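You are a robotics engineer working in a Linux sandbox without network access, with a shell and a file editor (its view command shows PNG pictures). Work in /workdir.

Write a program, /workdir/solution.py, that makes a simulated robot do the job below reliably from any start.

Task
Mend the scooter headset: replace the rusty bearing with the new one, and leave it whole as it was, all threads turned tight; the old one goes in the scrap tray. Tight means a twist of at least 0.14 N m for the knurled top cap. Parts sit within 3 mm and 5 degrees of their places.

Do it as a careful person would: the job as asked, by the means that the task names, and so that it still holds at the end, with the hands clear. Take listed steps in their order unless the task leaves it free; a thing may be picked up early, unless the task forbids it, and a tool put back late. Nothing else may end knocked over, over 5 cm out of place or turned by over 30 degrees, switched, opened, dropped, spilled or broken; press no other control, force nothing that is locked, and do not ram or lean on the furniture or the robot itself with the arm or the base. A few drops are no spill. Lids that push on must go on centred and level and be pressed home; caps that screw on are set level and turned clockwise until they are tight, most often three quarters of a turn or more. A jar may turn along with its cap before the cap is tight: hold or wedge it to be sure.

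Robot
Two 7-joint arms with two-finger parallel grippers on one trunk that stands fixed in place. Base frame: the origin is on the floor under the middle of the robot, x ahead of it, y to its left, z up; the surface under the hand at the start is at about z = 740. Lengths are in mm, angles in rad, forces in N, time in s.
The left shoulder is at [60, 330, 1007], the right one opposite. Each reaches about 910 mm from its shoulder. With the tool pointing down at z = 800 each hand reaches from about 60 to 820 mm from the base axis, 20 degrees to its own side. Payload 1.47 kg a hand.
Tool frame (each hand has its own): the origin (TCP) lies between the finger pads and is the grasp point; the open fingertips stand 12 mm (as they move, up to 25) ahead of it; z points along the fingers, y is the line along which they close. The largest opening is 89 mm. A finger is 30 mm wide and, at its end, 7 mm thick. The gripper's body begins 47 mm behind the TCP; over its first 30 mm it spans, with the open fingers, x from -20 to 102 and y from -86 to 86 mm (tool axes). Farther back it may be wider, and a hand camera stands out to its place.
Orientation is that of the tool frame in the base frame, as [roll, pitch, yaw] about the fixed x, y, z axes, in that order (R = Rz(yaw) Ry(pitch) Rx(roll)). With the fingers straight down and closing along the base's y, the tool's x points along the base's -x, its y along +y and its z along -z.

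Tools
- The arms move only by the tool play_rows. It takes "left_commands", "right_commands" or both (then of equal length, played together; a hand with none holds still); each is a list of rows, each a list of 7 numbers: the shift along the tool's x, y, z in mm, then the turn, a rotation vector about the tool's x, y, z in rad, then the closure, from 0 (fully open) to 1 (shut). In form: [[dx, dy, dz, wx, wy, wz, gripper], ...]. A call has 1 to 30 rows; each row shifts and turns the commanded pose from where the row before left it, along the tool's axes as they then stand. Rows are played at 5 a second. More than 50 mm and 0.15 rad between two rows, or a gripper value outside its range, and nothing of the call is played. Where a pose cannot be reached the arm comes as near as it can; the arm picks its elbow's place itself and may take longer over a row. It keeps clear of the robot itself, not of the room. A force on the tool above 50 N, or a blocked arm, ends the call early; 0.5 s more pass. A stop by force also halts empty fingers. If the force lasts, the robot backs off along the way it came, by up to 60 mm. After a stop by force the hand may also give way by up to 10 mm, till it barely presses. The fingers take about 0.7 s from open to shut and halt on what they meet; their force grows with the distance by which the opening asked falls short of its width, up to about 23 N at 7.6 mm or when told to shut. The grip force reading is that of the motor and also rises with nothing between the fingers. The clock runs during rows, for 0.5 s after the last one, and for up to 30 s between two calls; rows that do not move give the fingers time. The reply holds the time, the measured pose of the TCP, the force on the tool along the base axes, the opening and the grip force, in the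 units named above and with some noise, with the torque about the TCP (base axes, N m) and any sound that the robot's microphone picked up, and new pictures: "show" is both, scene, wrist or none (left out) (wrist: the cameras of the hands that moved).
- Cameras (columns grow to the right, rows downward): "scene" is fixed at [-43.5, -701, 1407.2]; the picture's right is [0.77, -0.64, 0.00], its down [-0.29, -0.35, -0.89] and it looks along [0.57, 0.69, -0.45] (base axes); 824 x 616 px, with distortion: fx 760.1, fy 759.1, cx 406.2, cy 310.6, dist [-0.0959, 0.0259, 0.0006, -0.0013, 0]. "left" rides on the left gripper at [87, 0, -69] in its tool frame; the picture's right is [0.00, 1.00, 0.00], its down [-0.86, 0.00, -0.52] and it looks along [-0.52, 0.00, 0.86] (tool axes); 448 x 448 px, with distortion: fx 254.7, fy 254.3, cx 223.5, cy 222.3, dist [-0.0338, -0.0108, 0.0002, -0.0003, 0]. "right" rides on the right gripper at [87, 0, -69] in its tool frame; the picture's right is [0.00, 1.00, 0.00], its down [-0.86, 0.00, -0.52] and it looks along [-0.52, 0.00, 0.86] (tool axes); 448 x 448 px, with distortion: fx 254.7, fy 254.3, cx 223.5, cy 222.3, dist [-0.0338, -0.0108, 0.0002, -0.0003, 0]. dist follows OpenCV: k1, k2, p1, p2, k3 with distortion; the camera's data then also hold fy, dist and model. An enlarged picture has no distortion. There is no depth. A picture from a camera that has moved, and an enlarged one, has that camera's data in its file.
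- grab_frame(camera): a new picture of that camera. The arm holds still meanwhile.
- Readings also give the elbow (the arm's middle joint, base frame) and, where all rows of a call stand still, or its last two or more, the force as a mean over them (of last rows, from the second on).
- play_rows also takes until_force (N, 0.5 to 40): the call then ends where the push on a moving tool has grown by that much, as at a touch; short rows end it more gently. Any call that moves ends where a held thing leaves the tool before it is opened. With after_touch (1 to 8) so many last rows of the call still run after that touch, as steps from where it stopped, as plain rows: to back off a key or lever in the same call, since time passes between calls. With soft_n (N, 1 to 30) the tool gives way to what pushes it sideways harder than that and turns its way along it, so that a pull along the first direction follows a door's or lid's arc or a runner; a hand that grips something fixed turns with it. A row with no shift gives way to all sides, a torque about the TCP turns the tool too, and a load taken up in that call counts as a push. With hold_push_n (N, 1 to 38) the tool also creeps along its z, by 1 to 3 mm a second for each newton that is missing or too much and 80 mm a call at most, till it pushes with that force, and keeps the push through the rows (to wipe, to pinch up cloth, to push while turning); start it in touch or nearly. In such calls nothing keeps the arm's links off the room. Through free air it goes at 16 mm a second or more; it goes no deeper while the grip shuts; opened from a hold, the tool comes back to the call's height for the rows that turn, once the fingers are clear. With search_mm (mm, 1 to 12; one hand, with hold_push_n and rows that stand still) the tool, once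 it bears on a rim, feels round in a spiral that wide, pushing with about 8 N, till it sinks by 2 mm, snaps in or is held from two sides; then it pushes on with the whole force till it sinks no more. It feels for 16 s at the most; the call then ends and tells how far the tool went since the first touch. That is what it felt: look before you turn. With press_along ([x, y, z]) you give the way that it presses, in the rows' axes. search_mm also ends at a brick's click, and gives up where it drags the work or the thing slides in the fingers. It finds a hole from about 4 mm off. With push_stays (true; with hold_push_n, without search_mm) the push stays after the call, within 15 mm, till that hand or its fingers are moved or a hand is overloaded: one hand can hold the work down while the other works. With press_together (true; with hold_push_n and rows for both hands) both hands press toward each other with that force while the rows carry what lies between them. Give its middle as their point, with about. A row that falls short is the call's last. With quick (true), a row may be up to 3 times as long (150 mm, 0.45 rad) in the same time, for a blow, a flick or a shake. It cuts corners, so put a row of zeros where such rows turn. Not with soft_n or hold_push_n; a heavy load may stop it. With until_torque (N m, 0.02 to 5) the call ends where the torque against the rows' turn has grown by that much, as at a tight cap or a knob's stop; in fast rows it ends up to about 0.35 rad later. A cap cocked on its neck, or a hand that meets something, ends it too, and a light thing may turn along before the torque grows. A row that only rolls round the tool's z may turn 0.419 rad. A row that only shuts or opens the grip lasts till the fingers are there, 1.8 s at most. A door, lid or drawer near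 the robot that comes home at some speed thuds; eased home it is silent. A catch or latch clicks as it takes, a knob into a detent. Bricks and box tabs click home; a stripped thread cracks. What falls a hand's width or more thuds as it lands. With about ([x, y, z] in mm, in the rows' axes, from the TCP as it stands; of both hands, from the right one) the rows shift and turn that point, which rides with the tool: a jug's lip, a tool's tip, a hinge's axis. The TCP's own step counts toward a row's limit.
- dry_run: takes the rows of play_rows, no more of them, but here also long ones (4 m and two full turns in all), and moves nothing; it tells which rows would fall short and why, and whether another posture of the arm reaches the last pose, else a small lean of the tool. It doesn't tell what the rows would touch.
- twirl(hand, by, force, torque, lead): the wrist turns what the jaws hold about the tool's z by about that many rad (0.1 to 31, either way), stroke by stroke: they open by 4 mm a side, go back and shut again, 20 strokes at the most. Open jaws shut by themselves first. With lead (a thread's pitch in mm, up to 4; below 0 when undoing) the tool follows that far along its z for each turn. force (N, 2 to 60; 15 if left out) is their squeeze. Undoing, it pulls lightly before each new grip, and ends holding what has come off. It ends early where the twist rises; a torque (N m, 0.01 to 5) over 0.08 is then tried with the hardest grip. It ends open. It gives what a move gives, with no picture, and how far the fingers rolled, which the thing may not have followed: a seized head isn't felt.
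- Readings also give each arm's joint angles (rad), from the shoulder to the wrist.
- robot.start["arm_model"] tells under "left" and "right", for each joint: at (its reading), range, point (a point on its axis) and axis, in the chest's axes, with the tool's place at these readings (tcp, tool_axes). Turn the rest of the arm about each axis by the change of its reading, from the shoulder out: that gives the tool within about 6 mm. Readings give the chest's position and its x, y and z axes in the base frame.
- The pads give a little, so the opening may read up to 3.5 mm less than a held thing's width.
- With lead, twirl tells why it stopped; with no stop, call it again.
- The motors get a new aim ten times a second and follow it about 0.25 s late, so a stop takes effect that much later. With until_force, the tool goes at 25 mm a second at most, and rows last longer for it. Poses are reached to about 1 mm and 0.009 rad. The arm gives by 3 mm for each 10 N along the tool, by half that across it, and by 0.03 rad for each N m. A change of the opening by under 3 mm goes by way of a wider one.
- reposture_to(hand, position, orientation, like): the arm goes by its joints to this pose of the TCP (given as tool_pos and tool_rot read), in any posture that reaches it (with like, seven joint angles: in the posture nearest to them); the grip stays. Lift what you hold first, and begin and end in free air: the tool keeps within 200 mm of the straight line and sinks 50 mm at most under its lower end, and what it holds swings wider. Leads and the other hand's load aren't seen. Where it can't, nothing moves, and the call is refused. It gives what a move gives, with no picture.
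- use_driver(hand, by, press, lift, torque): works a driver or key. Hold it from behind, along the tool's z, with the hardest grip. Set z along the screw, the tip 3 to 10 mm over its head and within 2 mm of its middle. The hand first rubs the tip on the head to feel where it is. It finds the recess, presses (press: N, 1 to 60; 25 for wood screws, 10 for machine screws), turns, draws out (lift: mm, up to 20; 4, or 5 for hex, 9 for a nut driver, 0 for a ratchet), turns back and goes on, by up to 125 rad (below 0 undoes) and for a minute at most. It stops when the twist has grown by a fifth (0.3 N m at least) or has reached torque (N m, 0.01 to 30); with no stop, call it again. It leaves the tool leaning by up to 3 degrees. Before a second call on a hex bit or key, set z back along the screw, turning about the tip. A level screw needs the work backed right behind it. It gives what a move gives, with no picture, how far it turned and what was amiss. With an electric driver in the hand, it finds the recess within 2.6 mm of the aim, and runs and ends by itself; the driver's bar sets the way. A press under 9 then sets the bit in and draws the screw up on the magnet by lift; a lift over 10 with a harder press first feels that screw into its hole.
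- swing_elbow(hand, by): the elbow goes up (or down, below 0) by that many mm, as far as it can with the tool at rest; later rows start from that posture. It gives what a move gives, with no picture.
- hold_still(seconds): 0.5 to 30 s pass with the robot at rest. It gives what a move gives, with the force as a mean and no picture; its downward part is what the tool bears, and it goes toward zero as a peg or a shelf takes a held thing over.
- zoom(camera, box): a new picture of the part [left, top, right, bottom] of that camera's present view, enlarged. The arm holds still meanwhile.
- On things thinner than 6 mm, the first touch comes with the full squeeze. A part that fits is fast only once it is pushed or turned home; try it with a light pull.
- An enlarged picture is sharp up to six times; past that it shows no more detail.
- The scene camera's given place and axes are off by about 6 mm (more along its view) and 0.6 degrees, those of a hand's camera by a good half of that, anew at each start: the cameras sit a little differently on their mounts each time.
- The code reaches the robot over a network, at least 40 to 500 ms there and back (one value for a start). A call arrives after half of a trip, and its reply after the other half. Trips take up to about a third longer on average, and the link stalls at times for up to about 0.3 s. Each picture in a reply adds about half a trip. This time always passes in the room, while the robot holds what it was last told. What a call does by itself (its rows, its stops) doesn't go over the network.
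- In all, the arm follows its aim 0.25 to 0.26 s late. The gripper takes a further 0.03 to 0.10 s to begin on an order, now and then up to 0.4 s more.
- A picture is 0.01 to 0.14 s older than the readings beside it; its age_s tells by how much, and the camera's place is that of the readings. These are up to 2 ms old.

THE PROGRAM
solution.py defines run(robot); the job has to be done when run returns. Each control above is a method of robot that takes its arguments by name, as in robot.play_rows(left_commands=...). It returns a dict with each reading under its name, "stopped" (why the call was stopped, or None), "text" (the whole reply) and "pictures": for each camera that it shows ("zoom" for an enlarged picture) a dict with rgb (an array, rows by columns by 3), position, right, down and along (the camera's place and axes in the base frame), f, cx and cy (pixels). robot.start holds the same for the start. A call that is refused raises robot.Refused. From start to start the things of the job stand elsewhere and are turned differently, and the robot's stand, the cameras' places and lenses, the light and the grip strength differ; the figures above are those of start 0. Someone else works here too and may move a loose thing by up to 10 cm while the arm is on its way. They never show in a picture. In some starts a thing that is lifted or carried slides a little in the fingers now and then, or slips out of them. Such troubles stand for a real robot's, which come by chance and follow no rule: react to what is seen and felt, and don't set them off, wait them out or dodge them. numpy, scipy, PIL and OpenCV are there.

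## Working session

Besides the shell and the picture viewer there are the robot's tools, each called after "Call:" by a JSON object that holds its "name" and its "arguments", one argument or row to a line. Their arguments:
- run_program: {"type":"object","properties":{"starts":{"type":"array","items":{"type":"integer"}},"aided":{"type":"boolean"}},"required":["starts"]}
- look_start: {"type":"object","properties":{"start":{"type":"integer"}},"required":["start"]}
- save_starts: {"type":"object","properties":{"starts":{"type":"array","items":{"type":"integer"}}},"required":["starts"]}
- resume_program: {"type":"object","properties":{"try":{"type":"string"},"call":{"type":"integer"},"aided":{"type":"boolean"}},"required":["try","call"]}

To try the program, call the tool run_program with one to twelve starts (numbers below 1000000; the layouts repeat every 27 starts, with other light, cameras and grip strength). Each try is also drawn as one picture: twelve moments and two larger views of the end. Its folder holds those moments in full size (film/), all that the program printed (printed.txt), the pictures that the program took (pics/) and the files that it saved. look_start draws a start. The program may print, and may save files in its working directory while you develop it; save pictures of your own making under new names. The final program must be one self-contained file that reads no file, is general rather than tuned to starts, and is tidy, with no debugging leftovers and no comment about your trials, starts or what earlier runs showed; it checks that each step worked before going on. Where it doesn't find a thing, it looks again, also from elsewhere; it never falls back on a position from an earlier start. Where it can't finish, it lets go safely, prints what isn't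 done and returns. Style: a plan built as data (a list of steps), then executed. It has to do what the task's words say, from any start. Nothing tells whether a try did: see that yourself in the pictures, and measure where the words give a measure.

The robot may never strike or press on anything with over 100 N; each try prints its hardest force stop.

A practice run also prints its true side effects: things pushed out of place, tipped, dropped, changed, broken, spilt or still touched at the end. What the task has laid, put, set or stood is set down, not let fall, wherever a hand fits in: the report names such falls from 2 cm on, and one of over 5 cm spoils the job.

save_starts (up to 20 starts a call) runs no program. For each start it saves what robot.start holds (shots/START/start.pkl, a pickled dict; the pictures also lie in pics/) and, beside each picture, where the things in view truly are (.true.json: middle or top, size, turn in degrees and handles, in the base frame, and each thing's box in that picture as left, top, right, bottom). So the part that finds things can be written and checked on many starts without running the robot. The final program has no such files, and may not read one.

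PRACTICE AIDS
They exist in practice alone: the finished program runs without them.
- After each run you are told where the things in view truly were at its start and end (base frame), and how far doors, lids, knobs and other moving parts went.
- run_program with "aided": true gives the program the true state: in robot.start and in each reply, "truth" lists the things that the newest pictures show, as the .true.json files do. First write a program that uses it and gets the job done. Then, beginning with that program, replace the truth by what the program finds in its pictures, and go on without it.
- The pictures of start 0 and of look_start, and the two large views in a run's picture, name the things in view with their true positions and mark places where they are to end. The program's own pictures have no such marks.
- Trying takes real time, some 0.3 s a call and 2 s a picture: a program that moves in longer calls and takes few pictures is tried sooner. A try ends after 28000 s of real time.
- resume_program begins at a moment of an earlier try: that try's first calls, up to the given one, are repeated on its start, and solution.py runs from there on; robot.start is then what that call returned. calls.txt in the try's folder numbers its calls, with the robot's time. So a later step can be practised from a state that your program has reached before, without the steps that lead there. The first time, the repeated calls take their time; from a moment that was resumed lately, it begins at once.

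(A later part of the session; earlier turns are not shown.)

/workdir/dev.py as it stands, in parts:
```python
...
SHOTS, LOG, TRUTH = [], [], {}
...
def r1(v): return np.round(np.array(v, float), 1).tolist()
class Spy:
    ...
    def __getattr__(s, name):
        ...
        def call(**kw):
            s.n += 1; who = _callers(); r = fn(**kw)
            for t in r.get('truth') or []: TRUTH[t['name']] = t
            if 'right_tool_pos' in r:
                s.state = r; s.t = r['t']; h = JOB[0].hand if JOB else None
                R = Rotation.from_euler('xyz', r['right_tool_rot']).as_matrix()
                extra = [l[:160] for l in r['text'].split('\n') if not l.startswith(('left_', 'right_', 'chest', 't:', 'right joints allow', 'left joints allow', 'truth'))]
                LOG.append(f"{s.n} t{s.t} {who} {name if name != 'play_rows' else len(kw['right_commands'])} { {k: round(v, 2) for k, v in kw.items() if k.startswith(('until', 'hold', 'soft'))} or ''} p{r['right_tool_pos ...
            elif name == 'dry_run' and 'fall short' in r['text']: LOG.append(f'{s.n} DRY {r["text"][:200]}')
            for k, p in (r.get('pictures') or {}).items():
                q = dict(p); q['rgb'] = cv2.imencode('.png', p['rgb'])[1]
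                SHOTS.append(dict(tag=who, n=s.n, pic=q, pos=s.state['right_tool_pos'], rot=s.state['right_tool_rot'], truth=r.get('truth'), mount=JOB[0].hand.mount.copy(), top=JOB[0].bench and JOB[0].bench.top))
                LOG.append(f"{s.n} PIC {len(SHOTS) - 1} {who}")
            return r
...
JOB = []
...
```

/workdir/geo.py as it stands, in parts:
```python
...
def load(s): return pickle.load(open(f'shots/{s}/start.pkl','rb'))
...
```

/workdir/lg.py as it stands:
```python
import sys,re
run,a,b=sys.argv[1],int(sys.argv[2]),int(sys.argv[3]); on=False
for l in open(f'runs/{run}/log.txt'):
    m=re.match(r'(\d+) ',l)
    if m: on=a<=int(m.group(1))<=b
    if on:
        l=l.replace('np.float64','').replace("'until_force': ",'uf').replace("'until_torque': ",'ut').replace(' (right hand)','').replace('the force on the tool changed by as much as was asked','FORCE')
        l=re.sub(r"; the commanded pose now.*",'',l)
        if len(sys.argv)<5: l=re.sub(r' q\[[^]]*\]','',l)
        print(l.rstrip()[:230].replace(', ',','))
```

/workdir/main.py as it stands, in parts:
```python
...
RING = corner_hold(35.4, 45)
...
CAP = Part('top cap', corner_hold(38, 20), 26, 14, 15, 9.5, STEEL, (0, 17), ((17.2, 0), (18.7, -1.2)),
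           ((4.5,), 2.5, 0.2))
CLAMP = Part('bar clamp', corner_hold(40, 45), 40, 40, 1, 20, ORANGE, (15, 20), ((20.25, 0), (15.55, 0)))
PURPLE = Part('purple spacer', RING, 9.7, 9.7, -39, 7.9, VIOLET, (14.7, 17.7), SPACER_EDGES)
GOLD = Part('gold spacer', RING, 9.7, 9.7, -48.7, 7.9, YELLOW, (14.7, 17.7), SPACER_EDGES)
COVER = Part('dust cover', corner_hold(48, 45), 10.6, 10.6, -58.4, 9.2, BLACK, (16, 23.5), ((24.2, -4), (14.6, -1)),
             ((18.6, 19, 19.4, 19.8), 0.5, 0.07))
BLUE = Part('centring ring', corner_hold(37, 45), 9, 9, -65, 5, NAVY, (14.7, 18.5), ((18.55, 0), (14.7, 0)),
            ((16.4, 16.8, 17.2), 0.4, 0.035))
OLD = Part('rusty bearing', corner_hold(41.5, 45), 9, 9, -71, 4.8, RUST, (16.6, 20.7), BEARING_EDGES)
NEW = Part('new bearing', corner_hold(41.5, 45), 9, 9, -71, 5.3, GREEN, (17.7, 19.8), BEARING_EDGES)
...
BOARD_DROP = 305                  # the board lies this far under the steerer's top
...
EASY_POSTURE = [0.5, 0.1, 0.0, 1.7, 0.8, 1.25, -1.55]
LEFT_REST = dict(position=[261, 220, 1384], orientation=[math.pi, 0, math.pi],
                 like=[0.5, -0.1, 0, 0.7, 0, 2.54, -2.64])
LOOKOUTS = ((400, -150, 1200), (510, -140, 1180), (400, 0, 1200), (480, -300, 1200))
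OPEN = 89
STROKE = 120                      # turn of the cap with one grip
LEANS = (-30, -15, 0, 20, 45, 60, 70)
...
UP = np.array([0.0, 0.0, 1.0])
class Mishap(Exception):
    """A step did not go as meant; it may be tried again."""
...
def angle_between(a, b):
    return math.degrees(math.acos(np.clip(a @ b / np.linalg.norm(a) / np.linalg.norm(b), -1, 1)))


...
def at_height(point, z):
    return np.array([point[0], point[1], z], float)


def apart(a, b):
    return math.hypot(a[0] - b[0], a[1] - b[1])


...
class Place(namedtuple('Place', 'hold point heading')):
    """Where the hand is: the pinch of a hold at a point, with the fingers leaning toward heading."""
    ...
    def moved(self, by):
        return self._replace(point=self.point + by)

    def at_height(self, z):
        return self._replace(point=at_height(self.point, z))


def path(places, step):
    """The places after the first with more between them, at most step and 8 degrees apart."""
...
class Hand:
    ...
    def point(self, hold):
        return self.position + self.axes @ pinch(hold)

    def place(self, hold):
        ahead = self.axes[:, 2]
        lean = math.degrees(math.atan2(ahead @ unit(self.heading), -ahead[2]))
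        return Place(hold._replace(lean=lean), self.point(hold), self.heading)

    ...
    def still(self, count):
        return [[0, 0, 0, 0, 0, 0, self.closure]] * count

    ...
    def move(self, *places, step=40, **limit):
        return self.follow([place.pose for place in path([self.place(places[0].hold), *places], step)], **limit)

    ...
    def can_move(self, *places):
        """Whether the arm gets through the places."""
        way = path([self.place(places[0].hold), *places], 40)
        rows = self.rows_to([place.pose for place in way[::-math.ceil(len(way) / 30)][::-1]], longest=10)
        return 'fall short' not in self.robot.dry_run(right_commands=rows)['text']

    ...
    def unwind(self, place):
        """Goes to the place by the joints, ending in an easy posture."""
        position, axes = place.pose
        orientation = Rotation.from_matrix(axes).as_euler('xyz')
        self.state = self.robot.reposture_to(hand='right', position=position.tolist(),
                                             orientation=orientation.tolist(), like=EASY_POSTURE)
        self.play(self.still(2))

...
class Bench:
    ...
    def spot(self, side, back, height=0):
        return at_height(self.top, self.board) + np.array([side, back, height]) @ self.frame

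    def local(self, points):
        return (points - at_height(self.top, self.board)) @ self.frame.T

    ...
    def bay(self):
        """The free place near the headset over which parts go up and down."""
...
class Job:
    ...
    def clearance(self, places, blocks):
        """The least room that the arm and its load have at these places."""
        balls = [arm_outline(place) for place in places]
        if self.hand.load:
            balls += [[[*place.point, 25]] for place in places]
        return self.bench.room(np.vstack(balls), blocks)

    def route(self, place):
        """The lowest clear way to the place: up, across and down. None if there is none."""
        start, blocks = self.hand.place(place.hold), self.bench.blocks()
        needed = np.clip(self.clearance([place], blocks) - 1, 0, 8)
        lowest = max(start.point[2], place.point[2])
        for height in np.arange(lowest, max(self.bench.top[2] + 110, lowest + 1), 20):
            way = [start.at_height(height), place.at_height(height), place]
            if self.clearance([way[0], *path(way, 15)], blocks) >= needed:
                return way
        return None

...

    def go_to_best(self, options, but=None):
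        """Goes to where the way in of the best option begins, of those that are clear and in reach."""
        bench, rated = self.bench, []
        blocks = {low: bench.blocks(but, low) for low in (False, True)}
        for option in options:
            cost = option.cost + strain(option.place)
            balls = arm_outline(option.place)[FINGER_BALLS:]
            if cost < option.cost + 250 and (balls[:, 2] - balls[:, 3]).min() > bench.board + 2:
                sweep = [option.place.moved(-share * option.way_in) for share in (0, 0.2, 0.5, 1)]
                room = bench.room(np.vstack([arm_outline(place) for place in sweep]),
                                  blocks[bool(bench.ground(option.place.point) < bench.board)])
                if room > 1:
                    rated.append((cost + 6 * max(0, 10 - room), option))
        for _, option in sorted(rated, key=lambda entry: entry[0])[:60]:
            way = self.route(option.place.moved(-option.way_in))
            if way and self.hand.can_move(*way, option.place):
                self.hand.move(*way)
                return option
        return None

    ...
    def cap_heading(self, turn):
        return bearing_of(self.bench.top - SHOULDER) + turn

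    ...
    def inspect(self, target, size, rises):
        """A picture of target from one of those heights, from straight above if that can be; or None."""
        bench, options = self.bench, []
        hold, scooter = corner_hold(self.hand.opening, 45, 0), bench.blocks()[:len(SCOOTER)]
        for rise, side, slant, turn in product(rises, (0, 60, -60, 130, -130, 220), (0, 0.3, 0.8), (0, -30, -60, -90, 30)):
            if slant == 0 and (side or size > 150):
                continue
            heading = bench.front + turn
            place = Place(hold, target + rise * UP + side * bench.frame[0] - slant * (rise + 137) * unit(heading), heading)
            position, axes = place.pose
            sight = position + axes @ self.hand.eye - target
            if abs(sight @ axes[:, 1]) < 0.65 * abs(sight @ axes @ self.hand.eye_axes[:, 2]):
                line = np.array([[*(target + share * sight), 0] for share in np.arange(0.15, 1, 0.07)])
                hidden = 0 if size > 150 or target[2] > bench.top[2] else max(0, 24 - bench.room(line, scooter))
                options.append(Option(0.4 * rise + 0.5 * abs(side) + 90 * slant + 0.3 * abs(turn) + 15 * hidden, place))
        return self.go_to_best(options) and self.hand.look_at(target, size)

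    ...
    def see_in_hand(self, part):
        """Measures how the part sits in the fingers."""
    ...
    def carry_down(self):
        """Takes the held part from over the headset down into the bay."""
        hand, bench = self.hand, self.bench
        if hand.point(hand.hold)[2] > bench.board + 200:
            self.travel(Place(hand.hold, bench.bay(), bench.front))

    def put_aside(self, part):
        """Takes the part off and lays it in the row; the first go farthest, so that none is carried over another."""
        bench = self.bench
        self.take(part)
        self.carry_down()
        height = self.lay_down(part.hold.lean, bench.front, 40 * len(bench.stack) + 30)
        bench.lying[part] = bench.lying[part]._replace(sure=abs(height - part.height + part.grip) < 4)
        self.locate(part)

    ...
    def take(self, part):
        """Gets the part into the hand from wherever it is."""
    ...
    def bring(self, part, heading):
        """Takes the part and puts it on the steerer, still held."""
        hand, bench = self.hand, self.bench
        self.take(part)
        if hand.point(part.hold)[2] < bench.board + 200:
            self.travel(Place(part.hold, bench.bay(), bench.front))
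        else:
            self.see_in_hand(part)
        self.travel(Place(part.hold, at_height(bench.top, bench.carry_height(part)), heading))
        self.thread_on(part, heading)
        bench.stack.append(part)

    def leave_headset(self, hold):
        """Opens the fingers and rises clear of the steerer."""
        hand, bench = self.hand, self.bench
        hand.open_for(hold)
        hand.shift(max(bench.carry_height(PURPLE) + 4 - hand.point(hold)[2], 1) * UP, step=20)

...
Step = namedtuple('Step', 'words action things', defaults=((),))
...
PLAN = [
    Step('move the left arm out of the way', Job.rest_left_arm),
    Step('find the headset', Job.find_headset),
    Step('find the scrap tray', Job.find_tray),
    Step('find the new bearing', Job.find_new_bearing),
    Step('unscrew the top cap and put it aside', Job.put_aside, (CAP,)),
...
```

```bash
cd /workdir && python3 - <<'E'
from geo import load
import json
for s in (0,27,54,1,28):
    d=load(s); print(s,d['left_joint angles'],d['right_tool_pos'],d['chest position'])
    T=json.load(open(f'shots/{s}/pics/000_left.true.json')); T=T if isinstance(T,list) else T.get('things',T)
    print('   ',[(t['name'][:9],t.get('centre') or t.get('top')) for t in T if t['name'][:3] in('new','scr','ora')])
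E
python3 - <<'E'
import re
s=open('/workdir/main.py').read()
def rep(a,b,n=1):
    global s
    assert s.count(a)==n,(a,s.count(a))
    s=s.replace(a,b)
rep("""LEFT_REST = dict(position=[261, 220, 1384], orientation=[math.pi, 0, math.pi],
                 like=[0.5, -0.1, 0, 0.7, 0, 2.54, -2.64])""",
"""LEFT_REST = dict(position=[357, 238, 1645], orientation=[-2.19, 0.98, -2.4], like=[0.3, -0.15, 0, 0.5, 0, 1.55, -2.64])""")
a=s.index("    def route(self, place):"); b=s.index("    def go_to_best(")
s=s[:a]+'''    def routes(self, place):
        """Yields the clear ways to the place, each up, across and down, the lowest first.

        Wide turns are made high up, where the wrist is well bent.
        """
        start, blocks, top = self.hand.place(place.hold), self.bench.blocks(), self.bench.top[2]
        needed = np.clip(self.clearance([place], blocks) - 1, 0, 8)
        lowest = max(start.point[2], place.point[2], top + 20 if abs(place.heading - start.heading) > WIDE_TURN else 0)
        for height in np.arange(lowest, max(top + 110, lowest + 1), 20):
            way = [start.at_height(height), place.at_height(height), place]
            if self.clearance([way[0], *path(way, 15)], blocks) >= needed:
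                yield way

    def travel(self, place):
        way = next((way for way in self.routes(place) if self.hand.can_move(*way)), None)
        if way is None:
            raise Mishap('there is no clear way for the hand')
        self.hand.move(*way)

    def ease_arm(self):
        """Puts the empty arm back in an easy posture if it has wound itself up."""
        hand, bench = self.hand, self.bench
        if hand.wound_up and not hand.load:
            free_air = Place(RING, bench.spot(110, 40, BOARD_DROP + 110), bench.front)
            way = next((way for way in self.routes(free_air) if hand.can_move(*way)), None)
            hand.move(*way or [hand.place(RING).at_height(free_air.point[2])])
            hand.unwind(free_air)

'''+s[b:]
rep("""            way = self.route(option.place.moved(-option.way_in))
""","""            way = next(self.routes(option.place.moved(-option.way_in)), None)
""")
rep("""        self.take(part)
        self.carry_down()
        for _ in range(4):""","""        self.take(part)
        for _ in range(4):""")
rep("""            heading = bench.front
            laid =""","""            heading = option.place.heading
            laid =""")
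rep("""        if hand.point(part.hold)[2] < bench.board + 200:
            self.travel(Place(part.hold, bench.bay(), bench.front))
        else:
            self.see_in_hand(part)
""","""        if hand.point(part.hold)[2] > bench.board + 200:
            self.see_in_hand(part)
        elif abs(hand.heading - bench.front) < WIDE_TURN:
            self.travel(Place(part.hold, bench.bay(), bench.front))
""")
rep("""STROKE = 120 ""","""WIDE_TURN = 40
STROKE = 120 """)
open('/workdir/main.py','w').write(s)
d=open('/workdir/dev.py').read()
d=d.replace(""" q{np.round(r['right_joint angles'], 2).tolist()} """,""" q{np.round(r['right_joint angles'], 2).tolist() + np.round(r['right_elbow']).astype(int).tolist()} """)
open('/workdir/dev.py','w').write(d)
E
cat main.py dev.py > solution.py; python3 -c "import solution"
```

```text
0 [1.152, -0.391, -0.44, 1.503, -0.178, 1.99, -2.473] [381.7, -87.9, 1205.9] [-0.1, -0.0, 1006.7]
    [('new beari', [311.0, 166.0, 766.0]), ('orange ba', [471.0, 11.0, 1038.0]), ('scrap tra', [450.0, 174.0, 756.0])]
27 [0.848, -0.325, -0.091, 1.443, -0.031, 2.021, -2.393] [361.1, -151.3, 1236.5] [-0.1, -0.1, 1007.0]
    [('new beari', [311.0, 166.0, 766.0]), ('orange ba', [471.0, 11.0, 1038.0]), ('scrap tra', [450.0, 174.0, 756.0])]
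54 [0.89, -0.389, -0.138, 1.389, -0.063, 2.138, -2.414] [294.0, -127.7, 1298.3] [-0.0, -0.0, 1007.0]
    [('new beari', [311.0, 166.0, 766.0]), ('orange ba', [471.0, 11.0, 1038.0]), ('scrap tra', [450.0, 174.0, 756.0])]
1 [0.616, -0.22, 0.075, 1.23, 0.017, 2.129, -2.442] [352.5, -170.1, 1254.3] [0.0, 0.1, 1007.1]
    [('new beari', [361.0, 116.0, 766.0]), ('orange ba', [521.0, -39.0, 1038.0]), ('scrap tra', [478.0, 123.0, 756.0])]
28 [0.826, -0.286, -0.089, 1.3, -0.03, 2.128, -2.417] [368.1, -133.4, 1206.0] [0.1, 0.0, 1006.9]
    [('new beari', [361.0, 116.0, 766.0]), ('orange ba', [521.0, -39.0, 1038.0]), ('scrap tra', [478.0, 123.0, 756.0])]
```

Call:
{"name": "run_program", "arguments": {
  "starts": [0,3,5,13,24,9]
}}

```text
start 0: the program ran to its end; ended at 1219 s after 598 calls; force stops 0; side effects: none; picture: runs/020_start0/film.png
truly, at the start (base frame, mm): new bearing middle [311.0, 166.0, 766.0], turned -90.0 degrees; black dust cover middle [471.0, 16.0, 993.0], turned -90.0 degrees; gold headset spacer middle [471.0, 16.0, 1004.0], turned -90.0 degrees; purple headset spacer middle [471.0, 16.0, 1013.0], turned -90.0 degrees; orange bar clamp middle [471.0, 11.0, 1038.0], turned -90.0 degrees; knurled top cap middle [471.0, 16.0, 1059.0], turned -90.0 degrees; rusty bearing middle [471.0, 16.0, 981.0], turned -90.0 degrees; scrap tray top [450.0, 174.0, 756.0], turned -149.0 degrees; teal scooter middle [471.0, -194.0, 906.0], turned -90.0 degrees
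truly, at the end (base frame, mm): new bearing middle [470.0, 16.0, 981.0], turned -99.0 degrees; black dust cover middle [470.0, 17.0, 993.0], turned -98.0 degrees; gold headset spacer middle [470.0, 17.0, 1004.0], turned -89.0 degrees; purple headset spacer middle [470.0, 17.0, 1013.0], turned -89.0 degrees; orange bar clamp middle [470.0, 11.0, 1038.0], turned -90.0 degrees; knurled top cap middle [470.0, 16.0, 1059.0], turned 28.0 degrees; rusty bearing middle [451.0, 174.0, 760.0], turned 178.0 degrees; scrap tray top [450.0, 174.0, 756.0], turned -149.0 degrees; teal scooter middle [471.0, -194.0, 906.0], turned -90.0 degrees
The headset is mended.
calls 598 pics 67 t 1218.7

start 3: the program ran to its end; ended at 1036 s after 550 calls; force stops 0; side effects: none; picture: runs/020_start3/film.png
truly, at the start (base frame, mm): new bearing middle [461.0, 116.0, 766.0], turned -90.0 degrees; black dust cover middle [621.0, -34.0, 993.0], turned -90.0 degrees; gold headset spacer middle [621.0, -34.0, 1004.0], turned -90.0 degrees; purple headset spacer middle [621.0, -34.0, 1013.0], turned -90.0 degrees; orange bar clamp middle [621.0, -39.0, 1038.0], turned -90.0 degrees; knurled top cap middle [621.0, -34.0, 1059.0], turned -90.0 degrees; rusty bearing middle [621.0, -34.0, 981.0], turned -90.0 degrees; scrap tray top [606.0, 176.0, 756.0], turned 90.0 degrees; teal scooter middle [621.0, -244.0, 906.0], turned -90.0 degrees
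truly, at the end (base frame, mm): new bearing middle [622.0, -33.0, 981.0], turned -90.0 degrees; black dust cover middle [622.0, -33.0, 993.0], turned -93.0 degrees; gold headset spacer middle [622.0, -33.0, 1003.0], turned -91.0 degrees; purple headset spacer middle [622.0, -33.0, 1013.0], turned -91.0 degrees; orange bar clamp middle [622.0, -39.0, 1038.0], turned -90.0 degrees; knurled top cap middle [622.0, -33.0, 1059.0], turned 26.0 degrees; rusty bearing middle [606.0, 177.0, 760.0], turned -170.0 degrees; scrap tray top [606.0, 177.0, 756.0], turned 90.0 degrees; teal scooter middle [621.0, -243.0, 906.0], turned -90.0 degrees
The headset is mended.
calls 550 pics 64 t 1035.5

start 5: the program ran to its end; ended at 1212 s after 622 calls; force stops 0; side effects: none; picture: runs/020_start5/film.png
truly, at the start (base frame, mm): new bearing middle [311.0, 166.0, 766.0], turned -90.0 degrees; black dust cover middle [471.0, 16.0, 993.0], turned -90.0 degrees; gold headset spacer middle [471.0, 16.0, 1004.0], turned -90.0 degrees; purple headset spacer middle [471.0, 16.0, 1013.0], turned -90.0 degrees; orange bar clamp middle [471.0, 11.0, 1038.0], turned -90.0 degrees; knurled top cap middle [471.0, 16.0, 1059.0], turned -90.0 degrees; rusty bearing middle [471.0, 16.0, 981.0], turned -90.0 degrees; scrap tray top [439.0, 169.0, 756.0], turned 10.0 degrees
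truly, at the end (base frame, mm): new bearing middle [470.0, 16.0, 981.0], turned -99.0 degrees; black dust cover middle [470.0, 17.0, 993.0], turned -97.0 degrees; gold headset spacer middle [470.0, 16.0, 1003.0], turned -89.0 degrees; purple headset spacer middle [470.0, 17.0, 1013.0], turned -89.0 degrees; orange bar clamp middle [470.0, 11.0, 1038.0], turned -89.0 degrees; knurled top cap middle [470.0, 17.0, 1059.0], turned 28.0 degrees; rusty bearing middle [439.0, 167.0, 760.0], turned -170.0 degrees; scrap tray top [439.0, 169.0, 756.0], turned 10.0 degrees; teal scooter middle [471.0, -194.0, 906.0], turned -90.0 degrees
  ! call 274 t548.4 lay_down:centring<put_aside:centring: the centring ring slipped in the fingers
  ! call 276 t550.0 lay_down:centring<recover:centring: the centring ring slipped in the fingers
The headset is mended.
calls 622 pics 66 t 1211.6

start 13: the program ran to its end; ended at 957 s after 575 calls; force stops 0; side effects: none; picture: runs/020_start13/film.png
truly, at the start (base frame, mm): new bearing middle [361.0, 116.0, 766.0], turned -90.0 degrees; black dust cover middle [521.0, -34.0, 993.0], turned -90.0 degrees; gold headset spacer middle [521.0, -34.0, 1004.0], turned -90.0 degrees; purple headset spacer middle [521.0, -34.0, 1013.0], turned -90.0 degrees; orange bar clamp middle [521.0, -39.0, 1038.0], turned -90.0 degrees; knurled top cap middle [521.0, -34.0, 1059.0], turned -90.0 degrees; rusty bearing middle [521.0, -34.0, 981.0], turned -90.0 degrees; scrap tray top [348.0, -30.0, 756.0], turned -131.0 degrees; teal scooter middle [521.0, -244.0, 906.0], turned -90.0 degrees
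truly, at the end (base frame, mm): new bearing middle [520.0, -34.0, 981.0], turned -87.0 degrees; black dust cover middle [520.0, -34.0, 993.0], turned -88.0 degrees; gold headset spacer middle [520.0, -34.0, 1003.0], turned -87.0 degrees; purple headset spacer middle [520.0, -34.0, 1013.0], turned -88.0 degrees; orange bar clamp middle [520.0, -39.0, 1038.0], turned -89.0 degrees; knurled top cap middle [520.0, -34.0, 1059.0], turned 19.0 degrees; rusty bearing middle [350.0, -29.0, 760.0], turned -90.0 degrees; scrap tray top [348.0, -30.0, 756.0], turned -131.0 degrees; teal scooter middle [521.0, -244.0, 906.0], turned -90.0 degrees
The headset is mended.
calls 575 pics 65 t 957.3

start 24: the program ran to its end; ended at 1121 s after 578 calls; force stops 0; side effects: none; picture: runs/020_start24/film.png
truly, at the start (base frame, mm): new bearing middle [411.0, 166.0, 766.0], turned -90.0 degrees; black dust cover middle [571.0, 16.0, 993.0], turned -90.0 degrees; gold headset spacer middle [571.0, 16.0, 1004.0], turned -90.0 degrees; purple headset spacer middle [571.0, 16.0, 1013.0], turned -90.0 degrees; orange bar clamp middle [571.0, 11.0, 1038.0], turned -90.0 degrees; knurled top cap middle [571.0, 17.0, 1059.0], turned -90.0 degrees; rusty bearing middle [571.0, 16.0, 981.0], turned -90.0 degrees; scrap tray top [418.0, -31.0, 756.0], turned 89.0 degrees
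truly, at the end (base frame, mm): new bearing middle [572.0, 16.0, 981.0], turned -89.0 degrees; black dust cover middle [572.0, 17.0, 993.0], turned -92.0 degrees; gold headset spacer middle [572.0, 17.0, 1004.0], turned -89.0 degrees; purple headset spacer middle [572.0, 17.0, 1013.0], turned -89.0 degrees; orange bar clamp middle [572.0, 11.0, 1038.0], turned -90.0 degrees; knurled top cap middle [572.0, 17.0, 1059.0], turned 37.0 degrees; rusty bearing middle [416.0, -31.0, 760.0], turned -91.0 degrees; scrap tray top [418.0, -31.0, 756.0], turned 89.0 degrees; teal scooter middle [571.0, -193.0, 906.0], turned -90.0 degrees
The headset is mended.
calls 578 pics 68 t 1120.9

start 9: the program ran to its end; ended at 1014 s after 603 calls; force stops 0; side effects: none; picture: runs/020_start9/film.png
truly, at the start (base frame, mm): new bearing middle [311.0, 166.0, 766.0], turned -90.0 degrees; black dust cover middle [471.0, 16.0, 993.0], turned -90.0 degrees; gold headset spacer middle [471.0, 16.0, 1004.0], turned -90.0 degrees; purple headset spacer middle [471.0, 16.0, 1013.0], turned -90.0 degrees; orange bar clamp middle [471.0, 11.0, 1038.0], turned -90.0 degrees; knurled top cap middle [471.0, 16.0, 1059.0], turned -90.0 degrees; rusty bearing middle [471.0, 16.0, 981.0], turned -90.0 degrees; scrap tray top [303.0, 22.0, 756.0], turned 103.0 degrees; teal scooter middle [471.0, -194.0, 906.0], turned -90.0 degrees
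truly, at the end (base frame, mm): new bearing middle [471.0, 16.0, 981.0], turned -103.0 degrees; black dust cover middle [471.0, 16.0, 993.0], turned -99.0 degrees; gold headset spacer middle [471.0, 16.0, 1003.0], turned -93.0 degrees; purple headset spacer middle [471.0, 16.0, 1013.0], turned -74.0 degrees; orange bar clamp middle [471.0, 10.0, 1038.0], turned -90.0 degrees; knurled top cap middle [471.0, 16.0, 1059.0], turned 11.0 degrees; rusty bearing middle [304.0, 21.0, 760.0], turned -79.0 degrees; scrap tray top [303.0, 21.0, 756.0], turned 103.0 degrees; teal scooter middle [471.0, -194.0, 906.0], turned -90.0 degrees
  ! call 307 t529.6 pick_up:new<take:new: the new bearing slipped in the fingers
The headset is mended.
calls 603 pics 67 t 1014.2
```

```bash
cd /workdir; cp main.py main_v3_ok.py; python3 lg.py 020_start5 268 292; echo; python3 lg.py 020_start9 300 322; for r in runs/020_*; do echo $r; grep -E "turn_cap<screw" $r/log.txt | tail -9 | sed -E 's/.* (h[-0-9.]+) .* (T[-0-9.]+) .*/\1:\2/' | tr '\n' ' '; echo; grep -c DRY $r/log.txt; done
```

```text
268 t533.2 close_on:centring<pull_off:centring 3  p[469.5,9.6,1015.6] h90.1 w54.9 F[0.06,0.25,-0.16] T0.02
269 t534.9 close_on:centring<pull_off:centring 3  p[469.6,9.5,1015.7] h90.1 w36.5 F[0.11,0.17,0.0] T-0.02
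270 t539.7 lift_off:centring<pull_off:centring 20 {uf8} p[470.2,9.8,1098.0] h90.1 w36.5 F[-0.05,0.28,0.02] T-0.01
272 t543.9 carry_down<put_aside:centring 15  p[330.0,12.1,833.5] h90.4 w36.5 F[0.61,0.07,-0.37] T0.03
274 t548.4 lay_down:centring<put_aside:centring 15  p[319.8,-412.6,824.2] h90.3 w19.9 F[-0.24,-0.11,-0.54] T-0.02
!!! the centring ring slipped in the fingers
276 t550.0 lay_down:centring<recover:centring 16  p[320.4,-413.0,825.3] h90.3 w0.0 F[0.5,0.0,-0.4] T0.02 ['stopped in row 1: the held thing left the tool; the commanded pose is now the measured one']
!!! the centring ring slipped in the fingers
277 t551.9 recover:centring 3  p[319.9,-412.4,824.4] h90.3 w55.3 F[-0.13,-0.21,0.07] T-0.01
278 t554.6 recover:centring 9 {uf10} p[319.3,-413.7,853.1] h90.3 w55.3 F[0.06,0.28,0.06] T0.0
280 t560.1 ease_arm<locate:centring 22  p[359.6,-27.2,1196.4] h90.0 w55.3 F[0.19,0.23,0.27] T0.03
281 t561.6 ease_arm<locate:centring reposture_to  p[359.9,-30.3,1194.5] h90.0 w55.3 F[0.2,0.1,-0.2] T0.04
282 t562.8 ease_arm<locate:centring 2  p[359.7,-30.3,1194.7] h90.0 w55.3 F[-0.09,-0.01,0.23] T-0.01
283 t564.6 locate:centring<pick_up:centring 3  p[359.7,-30.3,1194.7] h90.0 w88.8 F[0.16,0.07,0.03] T0.02
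285 t570.5 inspect<locate:centring 23  p[322.1,-406.2,819.1] h90.4 w88.8 F[0.05,-0.42,-1.38] T-0.02
      option (16,[88.8,45.0,-15.0,0.0],[320.4,-406.3,801.1],90,[0.0,0.0,0.0],None) cpu 0.1
286 PIC 28 inspect<locate:centring
      spots centring ring [319.4,-405.3,761.1]:0.97
      fit_circles [318.96,-405.2,760.9] d[-0.5,0.1,-0.2] share 1.00
      make_out centring ring [319.0,-405.2,756.6] axis[0.0,0.0,1.0] lugsFalse sure True
288 t573.6 pick_up:centring<take:centring 5  p[318.9,-410.9,820.0] h89.8 w88.8 F[0.07,-0.16,-0.01] T0.02
      option (0,[37.0,45.0,-15.0,18.0],[319.0,-405.2,756.1],90,[-0.0,-0.0,-35.0],None) cpu 0.4
289 t575.4 pick_up:centring<take:centring 3  p[319.0,-410.9,820.0] h89.8 w54.7 F[-0.1,-0.03,-0.12] T0.03
290 t578.1 close_on:centring<pick_up:centring 6 {uf7} p[319.5,-410.7,784.0] h89.9 w54.7 F[-0.1,0.06,0.11] T-0.01
291 t579.5 close_on:centring<pick_up:centring 3  p[319.2,-411.6,784.2] h90.5 w54.7 F[-0.11,0.02,0.09] T-0.02
292 t581.3 close_on:centring<pick_up:centring 3  p[319.2,-411.6,784.2] h90.5 w36.8 F[-0.15,-0.14,-0.14] T-0.01

301 t519.9 pick_up:new<take:new 6  p[313.2,158.3,827.8] h99.8 w59.7 F[-0.18,-0.21,0.25] T-0.02
      option (3,[41.5,45.0,-15.0,18.0],[311.5,164.6,765.3],100,[-0.0,-0.0,-35.0],None) cpu 0.4
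302 t522.2 close_on:new<pick_up:new 6 {uf7} p[313.4,159.1,791.9] h100.3 w59.7 F[0.25,0.29,0.15] T-0.01
303 t523.4 close_on:new<pick_up:new 3  p[312.4,159.0,792.9] h100.3 w59.7 F[0.03,-0.32,-0.02] T0.0
304 t524.5 close_on:new<pick_up:new 3  p[312.6,157.8,792.8] h99.7 w59.7 F[-0.26,-0.07,0.23] T0.03
305 t525.7 close_on:new<pick_up:new 3  p[312.6,157.8,792.8] h99.7 w59.7 F[-0.07,0.19,-0.04] T0.0
306 t527.2 close_on:new<pick_up:new 3  p[311.8,158.4,792.7] h100.0 w40.8 F[-0.23,-0.12,0.12] T0.03
307 t529.6 pick_up:new<take:new 10 {uf12} p[313.3,157.5,827.6] h100.1 w0.0 F[-0.43,-0.03,0.06] T0.05 ['stopped in row 10: the held thing left the tool; the commanded pose is now the measured one']
!!! the new bearing slipped in the fingers
308 t531.4 recover:new 3  p[313.3,157.6,827.6] h100.1 w59.3 F[0.1,0.09,-0.14] T0.0
309 t533.7 recover:new 9 {uf10} p[313.5,157.7,858.2] h100.1 w59.3 F[0.4,-0.28,-0.01] T-0.01
310 t535.3 locate:new<pick_up:new 3  p[313.6,157.7,858.1] h100.1 w88.8 F[0.13,-0.14,0.01] T0.02
312 t537.2 inspect<locate:new 6  p[312.4,165.4,820.7] h90.1 w88.8 F[0.32,-0.02,-0.48] T-0.01
      option (16,[88.8,45.0,-15.0,0.0],[312.2,163.7,800.6],90,[0.0,0.0,0.0],None) cpu 0.1
313 PIC 35 inspect<locate:new
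      spots new bearing [313.2,160.7,760.6]:0.51
      fit_circles [313.93,162.95,770.54] d[0.7,2.3,9.9] share 0.68
      make_out new bearing [313.9,163.0,766.1] axis[0.0,0.0,1.0] lugsFalse sure True
315 t539.6 pick_up:new<take:new 6  p[314.0,157.2,826.8] h99.9 w88.8 F[-0.04,0.02,-0.05] T0.01
      option (3,[41.5,45.0,-15.0,18.0],[313.9,163.0,765.3],100,[-0.0,-0.0,-35.0],None) cpu 0.4
316 t541.1 pick_up:new<take:new 3  p[314.8,157.2,826.7] h99.9 w60.0 F[0.34,0.13,-0.18] T0.0
317 t543.4 close_on:new<pick_up:new 6 {uf7} p[314.0,157.4,791.7] h100.0 w60.0 F[-0.19,0.04,-0.12] T0.01
318 t544.6 close_on:new<pick_up:new 3  p[315.1,157.1,792.8] h100.0 w60.0 F[0.18,-0.13,-0.14] T-0.02
319 t546.1 close_on:new<pick_up:new 3  p[314.8,156.9,792.8] h100.0 w42.0 F[-0.06,0.15,0.08] T0.03
320 t548.7 pick_up:new<take:new 10 {uf12} p[315.7,155.9,827.2] h100.0 w42.0 F[-0.11,0.29,-0.18] T-0.02
321 PIC 36 see_in_hand:new<take:new
      fit_circles [314.06,161.77,806.15] d[-0.4,-0.3,1.1] share 0.69
runs/020_start0
h-19.9:T0.03 h-20.0:T0.04 h-5.5:T-0.16 h-5.4:T-0.16 h97.4:T0.11 h94.4:T0.22 h91.7:T0.21 h88.3:T0.02 h85.7:T0.33 
0
runs/020_start13
h-27.2:T0.05 h-27.2:T0.03 h-27.6:T0.04 h-27.5:T-0.03 h-18.2:T-0.23 h-18.1:T-0.2 h90.5:T0.2 h87.7:T0.25 h84.6:T0.28 
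0
runs/020_start24
h-26.1:T0.02 h-25.9:T-0.05 h-26.3:T0.0 h-13.2:T-0.22 h-13.0:T-0.2 h91.2:T0.19 h88.4:T0.11 h85.6:T0.25 h82.6:T0.41 
0
runs/020_start3
h-32.4:T0.03 h-32.8:T0.08 h-17.6:T-0.2 h-17.5:T-0.21 h85.2:T0.17 h82.6:T0.24 h79.4:T0.24 h76.5:T0.26 h73.7:T0.37 
0
runs/020_start5
h-19.6:T0.01 h-9.7:T-0.19 h-9.6:T-0.23 h97.5:T0.2 h94.9:T0.16 h91.4:T0.26 h88.4:T0.19 h85.8:T0.25 h83.1:T0.42 
0
runs/020_start9
h-19.9:T-0.01 h-20.2:T0.02 h-20.0:T-0.01 h-11.7:T-0.26 h-11.6:T-0.18 h97.1:T0.21 h94.4:T0.23 h91.1:T0.22 h88.5:T0.36 
0
```

```bash
cd /workdir
cat > inject.py <<'E'

# ---- practice only: let go of the load now and then, to exercise the recovery
import random
NAMES = {CAP: 'knurled top cap', CLAMP: 'orange bar clamp', PURPLE: 'purple headset spacer', GOLD: 'gold headset spacer', COVER: 'black dust cover', BLUE: 'blue centring ring', OLD: 'rusty bearing', NEW: 'new bearing'}
RATE = {CAP: 2.0, CLAMP: 2.0}
PER_MM, MOST = 1 / 2800, 4
INJ = dict(rnd=None, n=0, last=None)
_getattr = Spy.__getattr__
def _inject(s, name):
    call = _getattr(s, name)
    if name != 'play_rows': return call
    def play(**kw):
        job = JOB[0]; hand = job.hand; rows = kw['right_commands']
        if INJ['rnd'] is None: INJ['rnd'] = random.Random(repr(s.start['right_joint angles']) + 'a')
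        rnd = INJ['rnd']; part = hand.load
        if part and part not in job.bench.stack and INJ['n'] < MOST and INJ['last'] is not part and 'until_force' not in kw:
            for k, row in enumerate(rows):
                if rnd.random() < np.linalg.norm(row[:3]) * PER_MM * RATE.get(part, 1) and len(rows) < 29:
                    rows = [list(r) for r in rows] + hand.still(2)
                    for r in rows[k:k + 2]: r[6] = max(0.0, 1 - (hand.opening + 16) / OPEN)
                    kw['right_commands'] = rows; INJ['n'] += 1; INJ['last'] = part
                    at = hand.point(hand.hold) + hand.axes @ np.sum([r[:3] for r in rows[:k + 1]], 0)
                    msg = f'  INJECT call {s.n + 1} {part.name} at {r1(job.bench.local(at))}'; LOG.append(msg); print(msg)
                    break
        return call(**kw)
    return play
Spy.__getattr__ = _inject
_locate = Job.locate
def _told(self, part):
    TRUTH.pop(NAMES[part], None); n = self.robot.n
    try: rest = _locate(self, part)
    except Mishap:
        print('    truth', TRUTH.get(NAMES[part], {}).get('centre')); raise
    t = TRUTH.get(NAMES[part])
    msg = f"    locate {n}-{self.robot.n} {part.name} {r1(self.bench.local(rest.middle))} tilt {angle_between(rest.axis, UP):.0f} sure {rest.sure}; miss {t and r1(rest.middle - t['centre'])} { t and {k: v for k, v in t.items() if k not in ('name', 'centre', 'box', 'yaw')} }"
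    LOG.append(msg)
    if not rest.sure or not t or apart(rest.middle, t['centre']) > 7: print(msg[:170].replace(', ', ','))
    return rest
Job.locate = _told
def engage(job):
    if CAP not in job.bench.stack: job.bring(CAP, job.cap_heading(0))
    job.leave_headset(CAP.hold)
PLAN[-3:-1] = [Step('cap', engage)]
E
cat main.py dev.py inject.py > solution.py; python3 -c "import solution"; python3 -c "
import json;T=json.load(open('shots/0/pics/000_left.true.json'));print(T[:3] if isinstance(T,list) else T)" | cut -c1-900
```

```text
{'time_s': 0.0, 'things': [{'name': 'new bearing', 'centre': [311.0, 166.0, 766.0], 'size': [42.0, 42.0, 9.0], 'yaw': -90.0, 'tilt': 0, 'foot_top_z': [762.0, 771.0], 'box': [202, 88, 223, 111]}, {'name': 'black dust cover', 'centre': [471.0, 16.0, 993.0], 'size': [48.0, 48.0, 11.0], 'yaw': -90.0, 'tilt': 0, 'foot_top_z': [988.0, 999.0], 'box': [95, 212, 128, 241]}, {'name': 'gold headset spacer', 'centre': [471.0, 16.0, 1004.0], 'size': [36.0, 35.0, 10.0], 'yaw': -90.0, 'tilt': 0, 'foot_top_z': [999.0, 1009.0], 'box': [97, 220, 122, 239]}, {'name': 'purple headset spacer', 'centre': [471.0, 16.0, 1013.0], 'size': [36.0, 35.0, 10.0], 'yaw': -90.0, 'tilt': 0, 'foot_top_z': [1008.0, 1018.0], 'box': [98, 223, 119, 238]}, {'name': 'orange bar clamp', 'centre': [471.0, 11.0, 1038.0], 'size': [53.0, 40.0, 40.0], 'yaw': -90.0, 'tilt': 0, 'foot_top_z': [1018.0, 1058.0], 'box': [68, 225, 119, 263]
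```

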